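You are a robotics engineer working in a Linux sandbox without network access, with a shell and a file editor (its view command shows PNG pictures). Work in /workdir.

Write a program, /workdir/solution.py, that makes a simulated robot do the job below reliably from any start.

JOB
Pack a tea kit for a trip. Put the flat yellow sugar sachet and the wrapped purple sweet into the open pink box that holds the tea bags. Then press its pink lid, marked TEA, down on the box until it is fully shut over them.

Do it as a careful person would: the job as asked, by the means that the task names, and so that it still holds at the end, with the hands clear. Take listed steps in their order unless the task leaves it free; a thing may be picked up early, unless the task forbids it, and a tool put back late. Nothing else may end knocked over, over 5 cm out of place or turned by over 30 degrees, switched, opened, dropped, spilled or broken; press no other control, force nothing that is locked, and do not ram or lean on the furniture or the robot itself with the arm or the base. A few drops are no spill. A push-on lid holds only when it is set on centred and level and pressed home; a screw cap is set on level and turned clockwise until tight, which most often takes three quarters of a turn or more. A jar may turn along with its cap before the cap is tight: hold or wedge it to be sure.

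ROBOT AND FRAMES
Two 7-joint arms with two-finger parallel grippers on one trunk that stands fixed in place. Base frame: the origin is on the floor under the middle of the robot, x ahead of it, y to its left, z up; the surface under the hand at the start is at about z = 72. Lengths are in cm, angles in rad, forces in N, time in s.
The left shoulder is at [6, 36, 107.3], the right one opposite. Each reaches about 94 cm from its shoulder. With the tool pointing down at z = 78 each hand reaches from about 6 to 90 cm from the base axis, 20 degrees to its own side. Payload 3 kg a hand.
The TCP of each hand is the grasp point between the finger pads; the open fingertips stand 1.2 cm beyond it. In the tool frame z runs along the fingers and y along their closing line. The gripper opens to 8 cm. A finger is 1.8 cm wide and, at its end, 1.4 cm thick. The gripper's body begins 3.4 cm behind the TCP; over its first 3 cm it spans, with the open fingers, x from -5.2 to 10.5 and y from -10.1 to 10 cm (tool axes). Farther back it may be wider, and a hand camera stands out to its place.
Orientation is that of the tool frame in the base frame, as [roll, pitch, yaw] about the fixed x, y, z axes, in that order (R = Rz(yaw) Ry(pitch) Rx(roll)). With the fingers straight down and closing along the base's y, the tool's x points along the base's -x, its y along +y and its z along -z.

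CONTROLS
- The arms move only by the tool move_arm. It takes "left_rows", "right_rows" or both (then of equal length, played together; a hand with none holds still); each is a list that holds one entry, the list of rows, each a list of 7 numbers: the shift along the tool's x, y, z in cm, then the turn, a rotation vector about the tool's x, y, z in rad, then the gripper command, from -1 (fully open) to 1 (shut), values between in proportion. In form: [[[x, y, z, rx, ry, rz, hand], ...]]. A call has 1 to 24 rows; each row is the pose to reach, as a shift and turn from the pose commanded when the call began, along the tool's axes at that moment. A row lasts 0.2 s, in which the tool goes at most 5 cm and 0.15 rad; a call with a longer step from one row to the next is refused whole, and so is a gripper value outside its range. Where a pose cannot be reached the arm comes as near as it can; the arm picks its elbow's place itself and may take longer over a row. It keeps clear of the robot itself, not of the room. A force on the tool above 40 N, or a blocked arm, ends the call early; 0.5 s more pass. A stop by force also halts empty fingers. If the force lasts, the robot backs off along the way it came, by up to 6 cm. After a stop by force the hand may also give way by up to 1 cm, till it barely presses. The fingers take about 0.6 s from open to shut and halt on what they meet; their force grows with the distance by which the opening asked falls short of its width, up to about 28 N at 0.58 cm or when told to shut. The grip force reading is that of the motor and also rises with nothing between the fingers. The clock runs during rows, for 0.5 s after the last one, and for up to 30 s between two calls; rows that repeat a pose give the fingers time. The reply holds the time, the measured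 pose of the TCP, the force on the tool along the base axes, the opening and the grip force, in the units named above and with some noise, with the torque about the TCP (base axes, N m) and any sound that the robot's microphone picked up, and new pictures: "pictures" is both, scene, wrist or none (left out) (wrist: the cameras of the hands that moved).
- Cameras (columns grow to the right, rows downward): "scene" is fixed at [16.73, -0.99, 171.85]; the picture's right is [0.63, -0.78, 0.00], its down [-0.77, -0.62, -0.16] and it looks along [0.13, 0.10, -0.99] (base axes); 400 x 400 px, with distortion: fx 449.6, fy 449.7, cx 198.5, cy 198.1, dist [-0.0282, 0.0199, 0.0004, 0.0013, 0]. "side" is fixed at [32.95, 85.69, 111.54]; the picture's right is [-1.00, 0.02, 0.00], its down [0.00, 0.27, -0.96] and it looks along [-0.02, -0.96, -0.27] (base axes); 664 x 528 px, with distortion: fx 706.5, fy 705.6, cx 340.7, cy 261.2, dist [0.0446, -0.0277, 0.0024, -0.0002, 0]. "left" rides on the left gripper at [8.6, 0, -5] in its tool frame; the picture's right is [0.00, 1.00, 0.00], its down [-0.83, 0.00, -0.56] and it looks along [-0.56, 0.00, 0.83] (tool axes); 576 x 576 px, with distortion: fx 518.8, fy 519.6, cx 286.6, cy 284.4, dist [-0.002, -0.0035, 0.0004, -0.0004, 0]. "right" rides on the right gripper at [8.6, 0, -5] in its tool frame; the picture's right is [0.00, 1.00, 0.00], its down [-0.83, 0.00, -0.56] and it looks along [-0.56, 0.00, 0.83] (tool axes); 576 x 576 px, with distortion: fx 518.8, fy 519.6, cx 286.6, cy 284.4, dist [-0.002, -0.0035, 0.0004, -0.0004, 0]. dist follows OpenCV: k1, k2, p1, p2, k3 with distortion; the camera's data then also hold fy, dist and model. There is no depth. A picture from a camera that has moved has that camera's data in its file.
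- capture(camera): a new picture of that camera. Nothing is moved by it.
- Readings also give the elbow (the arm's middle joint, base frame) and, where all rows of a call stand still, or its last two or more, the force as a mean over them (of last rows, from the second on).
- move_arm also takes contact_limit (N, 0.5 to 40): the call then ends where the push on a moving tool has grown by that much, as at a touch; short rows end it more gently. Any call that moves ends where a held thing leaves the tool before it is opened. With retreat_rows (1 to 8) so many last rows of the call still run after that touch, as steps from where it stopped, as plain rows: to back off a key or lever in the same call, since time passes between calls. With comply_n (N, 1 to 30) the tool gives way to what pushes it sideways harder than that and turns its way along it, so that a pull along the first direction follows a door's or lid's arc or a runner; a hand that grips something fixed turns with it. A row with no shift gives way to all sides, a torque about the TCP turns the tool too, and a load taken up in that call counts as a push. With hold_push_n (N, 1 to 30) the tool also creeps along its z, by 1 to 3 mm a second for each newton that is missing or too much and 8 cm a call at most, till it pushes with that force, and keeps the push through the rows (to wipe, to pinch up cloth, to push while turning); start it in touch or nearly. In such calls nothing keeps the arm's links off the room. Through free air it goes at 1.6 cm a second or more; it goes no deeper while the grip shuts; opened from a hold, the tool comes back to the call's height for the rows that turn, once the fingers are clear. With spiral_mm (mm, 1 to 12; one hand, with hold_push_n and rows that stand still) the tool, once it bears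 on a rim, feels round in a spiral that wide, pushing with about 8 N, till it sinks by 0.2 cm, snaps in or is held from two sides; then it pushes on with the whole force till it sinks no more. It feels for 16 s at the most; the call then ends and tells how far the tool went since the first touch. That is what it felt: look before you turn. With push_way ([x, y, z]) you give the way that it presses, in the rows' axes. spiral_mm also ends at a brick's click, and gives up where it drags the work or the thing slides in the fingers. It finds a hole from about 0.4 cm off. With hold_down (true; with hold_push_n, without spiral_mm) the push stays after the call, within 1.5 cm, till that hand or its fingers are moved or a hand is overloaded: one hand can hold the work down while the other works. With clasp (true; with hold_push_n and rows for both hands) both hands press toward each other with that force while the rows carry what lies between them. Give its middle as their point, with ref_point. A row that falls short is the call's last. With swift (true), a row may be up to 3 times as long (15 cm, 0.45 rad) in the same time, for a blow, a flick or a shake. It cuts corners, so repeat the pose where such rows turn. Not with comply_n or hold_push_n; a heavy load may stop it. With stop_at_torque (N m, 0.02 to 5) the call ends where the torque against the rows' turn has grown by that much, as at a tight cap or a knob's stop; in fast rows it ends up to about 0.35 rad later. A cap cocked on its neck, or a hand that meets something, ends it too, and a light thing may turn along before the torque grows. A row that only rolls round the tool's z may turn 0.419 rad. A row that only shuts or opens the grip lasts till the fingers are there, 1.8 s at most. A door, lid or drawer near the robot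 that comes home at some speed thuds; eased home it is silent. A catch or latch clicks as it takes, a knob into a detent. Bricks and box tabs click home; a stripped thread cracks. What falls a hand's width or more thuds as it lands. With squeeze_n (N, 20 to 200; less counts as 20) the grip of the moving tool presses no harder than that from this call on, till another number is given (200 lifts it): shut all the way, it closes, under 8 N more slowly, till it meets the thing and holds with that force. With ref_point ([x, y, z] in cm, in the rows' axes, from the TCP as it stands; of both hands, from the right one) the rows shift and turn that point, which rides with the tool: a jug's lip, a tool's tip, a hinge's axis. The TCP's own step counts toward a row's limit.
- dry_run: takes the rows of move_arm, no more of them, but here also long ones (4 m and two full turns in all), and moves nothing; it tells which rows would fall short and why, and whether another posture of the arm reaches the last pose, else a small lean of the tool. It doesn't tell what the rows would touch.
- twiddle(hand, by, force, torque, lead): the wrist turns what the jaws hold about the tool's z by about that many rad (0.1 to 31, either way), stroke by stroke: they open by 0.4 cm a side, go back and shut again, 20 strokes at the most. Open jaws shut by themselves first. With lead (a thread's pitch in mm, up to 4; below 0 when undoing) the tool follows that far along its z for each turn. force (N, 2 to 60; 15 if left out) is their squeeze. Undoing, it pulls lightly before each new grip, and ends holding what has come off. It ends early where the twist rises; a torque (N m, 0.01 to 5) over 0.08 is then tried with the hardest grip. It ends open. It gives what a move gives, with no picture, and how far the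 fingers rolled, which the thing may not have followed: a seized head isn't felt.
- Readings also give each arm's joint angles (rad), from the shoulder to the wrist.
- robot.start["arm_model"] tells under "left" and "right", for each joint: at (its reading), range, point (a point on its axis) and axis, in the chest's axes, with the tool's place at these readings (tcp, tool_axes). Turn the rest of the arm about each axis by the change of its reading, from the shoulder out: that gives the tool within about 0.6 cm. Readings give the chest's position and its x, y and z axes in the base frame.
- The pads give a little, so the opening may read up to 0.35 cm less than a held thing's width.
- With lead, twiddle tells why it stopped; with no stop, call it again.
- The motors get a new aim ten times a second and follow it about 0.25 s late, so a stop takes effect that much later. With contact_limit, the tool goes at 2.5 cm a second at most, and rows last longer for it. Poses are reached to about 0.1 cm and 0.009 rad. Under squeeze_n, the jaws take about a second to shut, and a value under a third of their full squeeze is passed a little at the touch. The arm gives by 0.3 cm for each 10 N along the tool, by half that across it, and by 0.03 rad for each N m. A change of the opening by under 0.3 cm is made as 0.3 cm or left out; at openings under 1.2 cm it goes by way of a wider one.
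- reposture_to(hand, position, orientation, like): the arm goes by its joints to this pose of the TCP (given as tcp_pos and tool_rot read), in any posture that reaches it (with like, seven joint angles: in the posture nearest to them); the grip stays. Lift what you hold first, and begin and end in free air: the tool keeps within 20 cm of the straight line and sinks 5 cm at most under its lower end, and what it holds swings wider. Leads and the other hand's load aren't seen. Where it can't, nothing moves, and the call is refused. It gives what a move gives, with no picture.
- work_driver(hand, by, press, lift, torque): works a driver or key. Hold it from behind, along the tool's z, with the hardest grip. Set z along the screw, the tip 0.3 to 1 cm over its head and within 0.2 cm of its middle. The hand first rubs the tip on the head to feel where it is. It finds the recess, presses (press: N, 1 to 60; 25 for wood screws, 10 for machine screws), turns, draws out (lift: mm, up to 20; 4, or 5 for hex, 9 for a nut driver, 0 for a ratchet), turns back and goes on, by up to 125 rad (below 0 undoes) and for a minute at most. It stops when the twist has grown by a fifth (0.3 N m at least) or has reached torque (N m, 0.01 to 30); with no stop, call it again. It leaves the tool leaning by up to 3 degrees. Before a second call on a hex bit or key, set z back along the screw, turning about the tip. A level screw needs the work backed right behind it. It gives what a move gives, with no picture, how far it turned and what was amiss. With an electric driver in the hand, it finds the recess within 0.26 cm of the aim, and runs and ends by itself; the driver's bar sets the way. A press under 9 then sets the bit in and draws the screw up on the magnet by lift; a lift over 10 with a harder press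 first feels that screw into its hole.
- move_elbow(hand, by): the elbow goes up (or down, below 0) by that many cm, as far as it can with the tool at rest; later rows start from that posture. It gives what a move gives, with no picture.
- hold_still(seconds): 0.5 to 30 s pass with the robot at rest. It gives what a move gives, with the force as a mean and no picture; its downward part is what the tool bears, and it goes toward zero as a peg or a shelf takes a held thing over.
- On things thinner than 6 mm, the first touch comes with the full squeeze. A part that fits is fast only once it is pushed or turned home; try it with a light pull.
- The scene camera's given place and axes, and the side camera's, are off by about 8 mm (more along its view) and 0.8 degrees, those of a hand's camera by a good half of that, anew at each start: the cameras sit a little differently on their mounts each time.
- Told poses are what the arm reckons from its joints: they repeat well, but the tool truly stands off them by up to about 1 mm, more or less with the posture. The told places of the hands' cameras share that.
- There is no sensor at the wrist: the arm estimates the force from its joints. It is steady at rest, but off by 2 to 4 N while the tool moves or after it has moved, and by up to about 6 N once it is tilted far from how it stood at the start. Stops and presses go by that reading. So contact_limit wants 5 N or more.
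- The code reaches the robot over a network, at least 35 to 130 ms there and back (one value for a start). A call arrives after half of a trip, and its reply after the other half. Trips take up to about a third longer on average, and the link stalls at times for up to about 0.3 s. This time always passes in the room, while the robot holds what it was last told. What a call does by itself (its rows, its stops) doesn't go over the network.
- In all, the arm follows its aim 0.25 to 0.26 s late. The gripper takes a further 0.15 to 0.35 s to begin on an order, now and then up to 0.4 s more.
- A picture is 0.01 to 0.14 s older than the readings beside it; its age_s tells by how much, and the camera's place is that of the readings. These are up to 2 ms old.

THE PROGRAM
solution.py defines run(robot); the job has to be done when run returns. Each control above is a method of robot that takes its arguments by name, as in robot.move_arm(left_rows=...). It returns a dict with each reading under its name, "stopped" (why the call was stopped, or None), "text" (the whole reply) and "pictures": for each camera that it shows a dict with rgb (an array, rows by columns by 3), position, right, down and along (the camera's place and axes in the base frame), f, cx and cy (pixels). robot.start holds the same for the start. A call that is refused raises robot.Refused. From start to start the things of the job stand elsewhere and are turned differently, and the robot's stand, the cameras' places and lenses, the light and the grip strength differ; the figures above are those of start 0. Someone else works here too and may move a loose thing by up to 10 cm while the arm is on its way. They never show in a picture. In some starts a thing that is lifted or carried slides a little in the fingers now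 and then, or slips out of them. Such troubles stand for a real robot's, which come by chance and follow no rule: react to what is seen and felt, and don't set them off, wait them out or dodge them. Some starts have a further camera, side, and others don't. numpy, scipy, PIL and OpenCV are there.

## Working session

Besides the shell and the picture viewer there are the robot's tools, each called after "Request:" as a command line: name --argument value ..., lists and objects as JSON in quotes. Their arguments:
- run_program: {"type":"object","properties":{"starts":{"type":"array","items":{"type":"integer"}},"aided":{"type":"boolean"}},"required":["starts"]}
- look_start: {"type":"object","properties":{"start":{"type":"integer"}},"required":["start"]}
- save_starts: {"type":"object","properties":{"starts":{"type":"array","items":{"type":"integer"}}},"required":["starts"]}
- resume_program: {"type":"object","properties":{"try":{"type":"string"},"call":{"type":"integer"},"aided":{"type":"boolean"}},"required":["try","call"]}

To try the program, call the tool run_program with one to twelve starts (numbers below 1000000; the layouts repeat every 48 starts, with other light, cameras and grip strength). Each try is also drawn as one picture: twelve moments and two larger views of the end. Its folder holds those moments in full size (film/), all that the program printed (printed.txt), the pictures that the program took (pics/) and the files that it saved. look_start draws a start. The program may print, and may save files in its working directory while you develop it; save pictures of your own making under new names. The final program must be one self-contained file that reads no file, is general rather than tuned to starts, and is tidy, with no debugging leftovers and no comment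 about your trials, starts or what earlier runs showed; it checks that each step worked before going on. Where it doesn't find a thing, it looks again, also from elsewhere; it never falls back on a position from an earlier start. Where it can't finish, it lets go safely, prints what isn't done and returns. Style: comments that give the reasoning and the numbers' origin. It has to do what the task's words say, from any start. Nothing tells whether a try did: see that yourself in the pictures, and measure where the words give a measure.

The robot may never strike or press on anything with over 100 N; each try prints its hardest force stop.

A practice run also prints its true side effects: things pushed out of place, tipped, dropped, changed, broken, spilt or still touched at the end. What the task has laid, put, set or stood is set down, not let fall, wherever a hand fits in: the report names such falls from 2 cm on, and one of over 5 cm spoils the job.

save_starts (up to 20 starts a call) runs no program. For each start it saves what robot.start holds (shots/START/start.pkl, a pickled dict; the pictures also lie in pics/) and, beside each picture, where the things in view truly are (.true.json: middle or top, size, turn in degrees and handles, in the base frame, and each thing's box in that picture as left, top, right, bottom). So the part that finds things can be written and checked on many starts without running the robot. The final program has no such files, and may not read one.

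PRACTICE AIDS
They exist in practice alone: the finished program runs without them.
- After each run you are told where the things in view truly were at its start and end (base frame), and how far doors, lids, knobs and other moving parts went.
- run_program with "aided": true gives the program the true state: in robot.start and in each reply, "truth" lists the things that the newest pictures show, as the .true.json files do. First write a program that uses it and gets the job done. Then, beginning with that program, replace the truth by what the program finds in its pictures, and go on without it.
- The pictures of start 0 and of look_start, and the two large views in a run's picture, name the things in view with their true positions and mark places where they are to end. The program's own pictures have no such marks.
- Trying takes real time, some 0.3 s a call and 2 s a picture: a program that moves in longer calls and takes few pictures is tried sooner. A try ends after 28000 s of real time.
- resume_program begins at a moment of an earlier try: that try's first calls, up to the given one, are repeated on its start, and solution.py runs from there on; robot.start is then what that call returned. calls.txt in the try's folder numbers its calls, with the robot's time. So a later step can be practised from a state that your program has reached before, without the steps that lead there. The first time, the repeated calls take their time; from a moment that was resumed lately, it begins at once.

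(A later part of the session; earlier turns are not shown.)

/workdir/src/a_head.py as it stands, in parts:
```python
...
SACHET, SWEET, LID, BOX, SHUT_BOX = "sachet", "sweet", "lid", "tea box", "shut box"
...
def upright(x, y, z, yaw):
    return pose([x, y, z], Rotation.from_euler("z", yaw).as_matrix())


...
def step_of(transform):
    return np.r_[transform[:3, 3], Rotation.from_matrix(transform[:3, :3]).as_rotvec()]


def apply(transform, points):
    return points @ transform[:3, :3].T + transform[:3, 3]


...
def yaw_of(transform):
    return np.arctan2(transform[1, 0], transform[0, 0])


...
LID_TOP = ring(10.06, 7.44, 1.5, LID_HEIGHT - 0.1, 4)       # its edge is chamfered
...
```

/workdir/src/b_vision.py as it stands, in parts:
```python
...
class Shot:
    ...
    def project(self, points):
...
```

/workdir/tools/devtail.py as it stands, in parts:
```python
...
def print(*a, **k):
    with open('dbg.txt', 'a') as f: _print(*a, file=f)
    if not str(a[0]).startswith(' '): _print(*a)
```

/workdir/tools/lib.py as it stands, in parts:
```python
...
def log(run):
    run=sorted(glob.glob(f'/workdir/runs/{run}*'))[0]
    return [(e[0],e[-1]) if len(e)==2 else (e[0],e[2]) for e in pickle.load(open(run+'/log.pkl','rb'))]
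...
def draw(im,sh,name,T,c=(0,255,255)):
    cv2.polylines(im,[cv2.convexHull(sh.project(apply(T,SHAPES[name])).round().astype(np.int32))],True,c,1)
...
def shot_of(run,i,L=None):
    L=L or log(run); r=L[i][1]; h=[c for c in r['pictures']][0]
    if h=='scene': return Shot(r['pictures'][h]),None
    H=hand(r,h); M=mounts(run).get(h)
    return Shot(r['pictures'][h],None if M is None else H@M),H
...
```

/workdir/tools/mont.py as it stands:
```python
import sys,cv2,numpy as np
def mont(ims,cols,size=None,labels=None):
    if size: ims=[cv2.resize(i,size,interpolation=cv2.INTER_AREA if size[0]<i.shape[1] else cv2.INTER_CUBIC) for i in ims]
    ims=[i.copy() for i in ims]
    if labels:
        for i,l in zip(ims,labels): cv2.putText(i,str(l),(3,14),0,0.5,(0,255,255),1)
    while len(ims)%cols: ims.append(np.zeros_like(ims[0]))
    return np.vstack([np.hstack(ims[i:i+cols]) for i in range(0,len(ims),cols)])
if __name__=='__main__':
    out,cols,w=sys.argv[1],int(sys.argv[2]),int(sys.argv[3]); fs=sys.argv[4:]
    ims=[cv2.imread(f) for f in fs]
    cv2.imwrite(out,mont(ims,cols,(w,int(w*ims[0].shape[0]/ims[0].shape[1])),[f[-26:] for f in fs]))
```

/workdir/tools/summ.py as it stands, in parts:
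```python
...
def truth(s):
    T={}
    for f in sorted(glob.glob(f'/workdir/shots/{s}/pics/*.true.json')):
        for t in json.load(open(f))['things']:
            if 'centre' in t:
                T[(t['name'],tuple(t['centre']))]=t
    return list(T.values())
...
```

View /workdir/tmp/a.png

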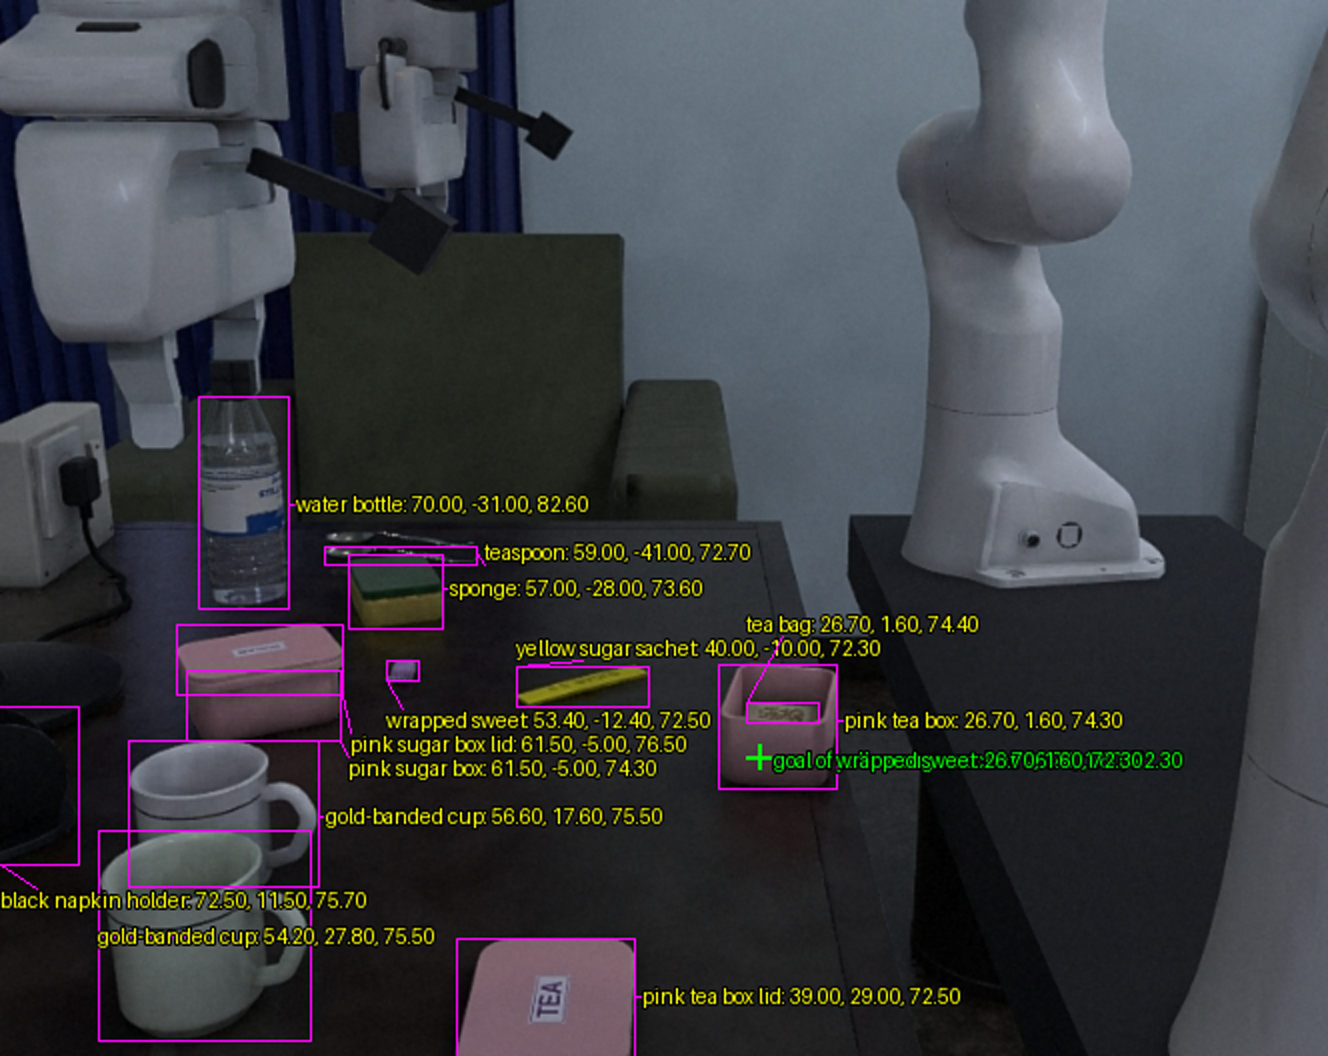

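```bash
cd /workdir && cat > tools/feas.py <<'E'
from lib import *
from summ import truth
def rect(x0,x1,y0,y1,s=0.25): return np.array([[x,y] for x in np.arange(x0,x1+1e-6,s) for y in np.arange(y0,y1+1e-6,s)])
BODY=np.vstack([rect(-2.6,2.6,-10.1,10.1),rect(-5.2,10.5,-1.75,1.75)])
def sd_box(p,c,yaw,l,w,r):
    R=np.array([[np.cos(yaw),np.sin(yaw)],[-np.sin(yaw),np.cos(yaw)]]); q=abs((p-c)@R.T)-[l/2-r,w/2-r]
    return np.linalg.norm(np.maximum(q,0),axis=1)+np.minimum(q.max(1),0)-r
def clear(T,S,box,op):
    p=apply(T,np.c_[BODY,np.zeros(len(BODY))])[:,:2]
    d=[sd_box(p,S+[21.5,5],np.radians(28),10,7.4,1.5).min()]
    for c,h in (((15.6,37.4),(10.3,38.9)),((18.0,27.5),(12.6,28.0))):
        d.append(np.linalg.norm(p-S-c,axis=1).min()-3.3); d.append(np.linalg.norm(p-S-h,axis=1).min()-0.7)
    f=rect(-1.05,1.05,op/2,op/2+2.6); f=np.vstack([f,-f]); p=apply(T,np.c_[f,np.zeros(len(f))])[:,:2]
    return min(d), sd_box(p,box[:2,3],yaw_of(box),9.2,6.6,1.2).min()
for s in range(32):
    T={t['name']:t for t in truth(s)}; S=np.array(T['yellow sugar sachet']['centre'][:2])
    P=lambda n: upright(*T[n]['centre'][:2],72,np.radians(T[n]['yaw']))
    box=P('pink tea box'); sw=P('wrapped sweet'); lid=upright(*(S+[-1,39]),72,-np.pi/2); sa=upright(*S,72,np.radians(35))
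    o=f'{s:2d}'
    for n,w,op in (('sach',sa,3.5),('sweet',sw,4),('lid',lid,8)):
        c=[clear(w@upright(0,0,0,f),S,box,op) for f in (0,np.pi)]
        o+=f' | {n} {c[0][0]:4.1f} {c[1][0]:4.1f} f{c[0][1]:4.1f}'
    if max(clear(sw@upright(0,0,0,f),S,box,4)[0] for f in (0,np.pi))<0.7:
        o+='  '+' '.join(f"{a}:{max(clear(sw@upright(0,0,0,f+a),S,box,5)[0] for f in (0,np.pi)):.1f}" for a in (-1.25,-0.9,-0.5,-0.25,0.25,0.5,0.9,1.25,1.57))
    if clear(lid,S,box,8)[1]<0.5: o+='  lid '+' '.join(f"{a}:{clear(lid@upright(a,0,0,0),S,box,8)[1]:.1f}" for a in (-3,-1.5,1.5,3))
    print(o)
E
cd tools && python3 feas.py; grep -h "down\|seat\|press" ../runs/010*/printed.txt ../runs/009*/printed.txt | head -30
```

```text
 0 | sach  6.5 11.2 f 8.7 | sweet -0.4 -0.2 f21.6 | lid  0.7  0.5 f22.4  -1.25:0.2 -0.9:0.4 -0.5:0.3 -0.25:0.9 0.25:-1.8 0.5:-3.6 0.9:-3.7 1.25:-2.1 1.57:0.2
 1 | sach  6.5 11.2 f15.5 | sweet 20.7 18.7 f24.6 | lid  0.7  0.5 f 8.7
 2 | sach  6.5 11.2 f10.1 | sweet 16.1 15.8 f21.7 | lid  0.7  0.5 f13.9
 3 | sach  6.5 11.2 f18.8 | sweet 19.5 19.2 f 6.4 | lid  0.7  0.5 f 6.0
 4 | sach  6.5 11.2 f11.1 | sweet 18.5 16.9 f 6.9 | lid  0.7  0.5 f15.9
 5 | sach  6.5 11.2 f11.2 | sweet 20.0 17.5 f 1.1 | lid  0.7  0.5 f14.8
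 6 | sach  6.5 11.2 f19.8 | sweet 20.4 25.1 f17.7 | lid  0.7  0.5 f 7.8
 7 | sach  6.5 11.2 f19.4 | sweet 25.4 20.9 f12.6 | lid  0.7  0.5 f 8.1
 8 | sach  6.5 11.2 f32.0 | sweet -3.7 -3.7 f38.2 | lid  0.7  0.5 f-0.9  -1.25:-1.3 -0.9:-1.6 -0.5:-1.7 -0.25:-2.8 0.25:-3.7 0.5:-3.7 0.9:-2.0 1.25:-1.3 1.57:-1.6  lid -3:0.3 -1.5:-0.9 1.5:-0.4 3:0.5
 9 | sach  6.5 11.2 f 6.6 | sweet  6.0  5.9 f11.6 | lid  0.7  0.5 f21.0
10 | sach  6.5 11.2 f25.8 | sweet -0.3 -0.5 f19.1 | lid  0.7  0.5 f 3.5  -1.25:-3.2 -0.9:-3.2 -0.5:-1.5 -0.25:-0.6 0.25:0.3 0.5:0.5 0.9:0.3 1.25:1.0 1.57:-0.6
11 | sach  6.5 11.2 f 7.0 | sweet  6.6  7.9 f 9.9 | lid  0.7  0.5 f21.3
12 | sach  6.5 11.2 f 6.1 | sweet 18.6 18.3 f16.4 | lid  0.7  0.5 f24.2
13 | sach  6.5 11.2 f 5.8 | sweet 13.0 13.1 f18.9 | lid  0.7  0.5 f22.6
14 | sach  6.5 11.2 f16.6 | sweet 12.2 12.3 f 2.8 | lid  0.7  0.5 f11.1
15 | sach  6.5 11.2 f31.8 | sweet 16.9 16.7 f39.5 | lid  0.7  0.5 f-0.7  lid -3:0.6 -1.5:-0.5 1.5:-0.6 3:0.4
16 | sach  6.5 11.2 f20.5 | sweet  5.5  0.8 f 5.1 | lid  0.7  0.5 f 8.1
17 | sach  6.5 11.2 f 6.7 | sweet 12.8 12.6 f 6.9 | lid  0.7  0.5 f23.9
18 | sach  6.5 11.2 f12.0 | sweet -2.9 -2.6 f 9.3 | lid  0.7  0.5 f15.5  -1.25:1.8 -0.9:2.3 -0.5:-0.7 -0.25:-3.0 0.25:-2.9 0.5:-0.6 0.9:-0.0 1.25:1.8 1.57:2.0
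19 | sach  6.5 11.2 f17.5 | sweet 16.0 15.8 f 4.2 | lid  0.7  0.5 f 8.8
20 | sach  6.5 11.2 f19.6 | sweet -0.9 -1.1 f27.7 | lid  0.7  0.5 f 7.1  -1.25:3.7 -0.9:1.7 -0.5:-1.0 -0.25:-1.0 0.25:-1.0 0.5:0.9 0.9:3.9 1.25:3.7 1.57:3.8
21 | sach  6.5 11.2 f 7.1 | sweet 18.4 18.1 f16.6 | lid  0.7  0.5 f21.4
22 | sach  6.5 11.2 f17.5 | sweet 15.3 15.1 f 2.7 | lid  0.7  0.5 f 9.0
23 | sach  6.5 11.2 f14.9 | sweet 23.6 23.9 f16.5 | lid  0.7  0.5 f12.7
24 | sach  6.5 11.2 f13.0 | sweet -1.4  2.4 f20.0 | lid  0.7  0.5 f12.9
25 | sach  6.5 11.2 f17.2 | sweet 14.1 13.9 f 4.7 | lid  0.7  0.5 f 7.0
26 | sach  6.5 11.2 f14.0 | sweet  8.7 11.5 f24.6 | lid  0.7  0.5 f11.3
27 | sach  6.5 11.2 f 9.9 | sweet 19.1 15.5 f17.7 | lid  0.7  0.5 f18.6
28 | sach  6.5 11.2 f24.8 | sweet  2.4  2.1 f10.6 | lid  0.7  0.5 f 4.1
29 | sach  6.5 11.2 f 9.4 | sweet 12.0 12.2 f15.3 | lid  0.7  0.5 f16.9
30 | sach  6.5 11.2 f12.1 | sweet 13.5 13.4 f13.2 | lid  0.7  0.5 f12.4
31 | sach  6.5 11.2 f16.1 | sweet 15.6 15.8 f23.9 | lid  0.7  0.5 f 7.9
  down False [26.77  1.49 76.22] [-0.1  1.6 -0.1]
  down False [25.57  0.35 76.69] [ 0.6  1.1 -0.8]
  seat True [26.75  1.65 76.07] [-0.3 -0.2  0.4]
  press True [26.78  1.6  75.93] [-0.9 -0.6 -0.2] True
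  down False [33.65 14.68 76.12] [-1.5  1.4  1.5]
  down False [41.33  9.11 76.19] [-0.4  0.9 -0.4]
  down False [42.12 12.25 76.12] [-0.3 -0.5  0.7]
  down False [41.39 10.79 76.78] [-0.9 -0.4  0.1]
  seat True [42.14 12.32 76.07] [-0.9 -0.1  1.1]
  press True [42.1  12.25 75.95] [-0.2 -0.9  2.7] True
  down False [40.88  4.23 76.2 ] [0.5 0.7 1.1]
  down False [42.05  3.13 76.74] [ 0.5 -0.7  0.7]
  down False [27.6  16.53 76.24] [0.3 0.6 1.9]
  down False [26.36 15.42 76.7 ] [ 1.  -0.8  3.6]
  seat True [27.6  16.51 76.14] [ 0.6 -1.3  1.9]
  press True [27.62 16.57 75.97] [-0.8 -1.2  1.8] True
  down False [41.81 11.85 76.23] [ 0.4  0.2 -1.4]
  down False [40.31 12.53 76.69] [ 0.8 -2.1  1.2]
  down False [28.15 19.87 76.26] [ 1.  -3.   1.3]
  down False [49.56  3.53 76.14] [0.  1.2 1.9]
  down False [48.17  4.36 76.66] [-0.1  1.5  1.8]
  seat True [49.69  3.62 76.12] [0.5 0.1 2.4]
  press True [49.67  3.64 75.95] [0.  0.4 1.8] True
```

```bash
cd /workdir && python3 - <<'E'
import pickle
L=pickle.load(open('runs/010_start8/log.pkl','rb'))
for i,(t,k,r) in enumerate(L):
    for x in r.get('truth',[]):
        if x['name']=='pink sugar box lid' and 'centre' in x: print(i,x['centre'],x['yaw'],x['tilt'],end=' | ')
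E
cd tools; python3 - <<'E'
from lib import *
L=log('010_start8')
ims=[]
for i in (54,64,75):
    sh,H=shot_of('010_start8',i,L); im=np.clip(sh.rgb[...,::-1]*1.6,0,255).astype(np.uint8).copy()
    sug=upright(61.5,-15,72,np.radians(28)); draw(im,sh,SHUT_BOX,sug)
    print(step_of(np.linalg.inv(H)@sug))
    p=apply(np.linalg.inv(H)@sug,LID_TOP); print(p[np.argsort(abs(p[:,1]))[:6]])
    for s in (1,-1):
        for x in (1.0,):
            pts=np.array([[x,s*2,-1.2],[x,s*3.4,-1.2],[x,s*4.6,2.0],[x,s*2,2.0]])
            cv2.polylines(im,[sh.project(apply(H,pts)).round().astype(np.int32)],True,(0,255,0),1)
    ims.append(im)
cv2.imwrite('/workdir/tmp/a.png',np.hstack(ims))
E
```

```text
0 [61.5, -15.0, 76.5] 28.0 0 | 1 [61.5, -15.0, 76.5] 28.0 0 | 4 [61.5, -15.0, 76.5] 28.0 0 | 7 [61.5, -15.0, 76.5] 28.0 0 | 8 [61.5, -15.0, 76.5] 28.0 0 | 20 [61.5, -15.0, 76.5] 28.0 0 | 21 [61.5, -15.0, 76.5] 28.0 0 | 22 [61.5, -15.0, 76.5] 28.0 0 | 23 [61.5, -15.0, 76.5] 28.0 0 | 24 [61.5, -15.0, 76.5] 28.0 0 | 25 [61.5, -15.0, 76.5] 28.0 0 | 26 [61.5, -15.0, 76.5] 28.0 0 | 27 [61.5, -15.0, 76.5] 28.0 0 | 28 [61.5, -15.0, 76.5] 28.0 0 | 29 [61.5, -15.0, 76.5] 28.0 0 | 30 [61.5, -15.0, 76.5] 28.0 0 | 31 [61.5, -15.0, 76.5] 28.0 0 | 32 [61.5, -15.0, 76.5] 28.0 0 | 33 [61.5, -15.0, 76.5] 28.0 0 | 45 [61.5, -15.0, 76.5] 28.0 0 | 46 [61.5, -15.0, 76.5] 28.0 0 | 47 [61.5, -15.0, 76.5] 28.0 0 | 48 [61.5, -15.0, 76.5] 28.0 0 | 49 [61.5, -15.0, 76.5] 28.0 0 | 50 [61.5, -15.0, 76.5] 28.0 0 | 51 [61.5, -15.0, 76.5] 28.0 0 | 52 [61.5, -15.0, 76.5] 28.0 0 | 53 [61.9, -14.8, 76.5] 28.0 0 | 54 [61.9, -14.8, 76.5] 28.0 0 | 55 [61.9, -14.8, 76.5] 28.0 0 | 56 [61.9, -14.8, 76.5] 28.0 0 | 57 [61.9, -14.8, 76.5] 28.0 0 | 58 [61.9, -14.8, 76.5] 28.0 0 | 59 [61.9, -14.8, 76.5] 28.0 0 | 60 [61.9, -14.8, 76.5]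 28.0 0 | 61 [61.9, -14.8, 76.5] 28.0 0 | 62 [62.0, -14.8, 76.5] 28.0 0 | 63 [62.1, -14.7, 76.5] 28.0 0 | 64 [62.1, -14.7, 76.5] 28.0 0 | 65 [62.1, -14.7, 76.5] 28.0 0 | 66 [62.1, -14.7, 76.5] 28.0 0 | 67 [62.1, -14.7, 76.5] 28.0 0 | 68 [62.1, -14.7, 76.5] 28.0 0 | 69 [62.1, -14.7, 76.5] 28.0 0 | 70 [62.1, -14.7, 76.5] 28.0 0 | 71 [62.1, -14.7, 76.5] 28.0 0 | 72 [62.1, -14.7, 76.5] 28.0 0 | 73 [62.2, -14.7, 76.5] 28.0 0 | 74 [62.2, -14.6, 76.5] 28.0 0 | 75 [62.2, -14.7, 76.5] 28.0 0 | 76 [62.2, -14.6, 76.5] 28.0 0 | 77 [62.2, -14.6, 76.5] 28.0 0 | 78 [62.2, -14.6, 76.5] 28.0 0 | 79 [62.2, -14.6, 76.5] 28.0 0 | 80 [62.2, -14.6, 76.5] 28.0 0 | 81 [62.2, -14.6, 76.5] 28.0 0 | 82 [62.2, -14.6, 76.5] 28.0 0 | 83 [62.2, -14.6, 76.5] 28.0 0 | 84 [62.2, -14.6, 76.5] 28.0 0 | 85 [62.2, -14.7, 76.5] 28.0 0 | 86 [62.3, -14.7, 76.5] 28.0 0 | 87 [62.3, -14.6, 76.5] 28.0 0 | 88 [62.3, -14.6, 76.5] 28.0 0 | 89 [62.3, -14.6, 76.5] 28.0 0 | 90 [62.3, -14.6, 76.5] 28.0 0 | 91 [62.3, -14.6, 76.5] 28.0 0 | 92 [62.3, -14.6, 76.5] 28.0 0 | 93 [62.3, -14.6, 76.5] 28.0 0 | 94 [62.3, -14.6, 76.5] 28.0 0 | 95 [62.3, -14.6, 76.5] 28.0 0 | 96 [62.3, -14.6, 76.5] 28.0 0 | 97 [62.3, -14.7, 76.5] 28.0 0 | 98 [62.3, -14.7, 76.5] 28.0 0 | 99 [62.3, -14.7, 76.5] 28.0 0 | 100 [62.3, -14.7, 76.5] 28.0 0 | 101 [62.3, -14.7, 76.5] 28.0 0 | 102 [62.3, -14.7, 76.5] 28.0 0 | 103 [62.3, -14.7, 76.5] 28.0 0 | 104 [62.3, -14.7, 76.5] 28.0 0 | 105 [62.3, -14.7, 76.5] 28.0 0 | 106 [62.3, -14.7, 76.5] 28.0 0 | 107 [62.3, -14.7, 76.5] 28.0 0 | 108 [62.3, -14.7, 76.5] 28.0 0 | 109 [62.3, -14.7, 76.5] 28.0 0 | 110 [62.3, -14.7, 76.5] 28.0 0 | [-2.227  8.661 -3.561 -0.006 -0.     1.899]
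[[-3.293  3.11  -2.551]
 [-2.712  3.187 -2.549]
 [-3.858  3.261 -2.554]
 [-4.323  3.617 -2.557]
 [-4.616  4.124 -2.559]
 [ 1.491  4.617 -2.536]]
[-2.192  8.676 -2.813  0.004  0.005  1.899]
[[-3.249  3.124 -1.799]
 [-2.669  3.201 -1.802]
 [-3.815  3.275 -1.796]
 [-4.279  3.631 -1.794]
 [-4.572  4.138 -1.794]
 [ 1.534  4.631 -1.825]]
[-2.217  8.523 -1.641  0.001  0.002  1.899]
[[-3.277  2.97  -0.635]
 [-2.697  3.047 -0.636]
 [-3.842  3.121 -0.634]
 [-4.307  3.477 -0.633]
 [-4.6    3.984 -0.633]
 [ 1.507  4.477 -0.646]]
```

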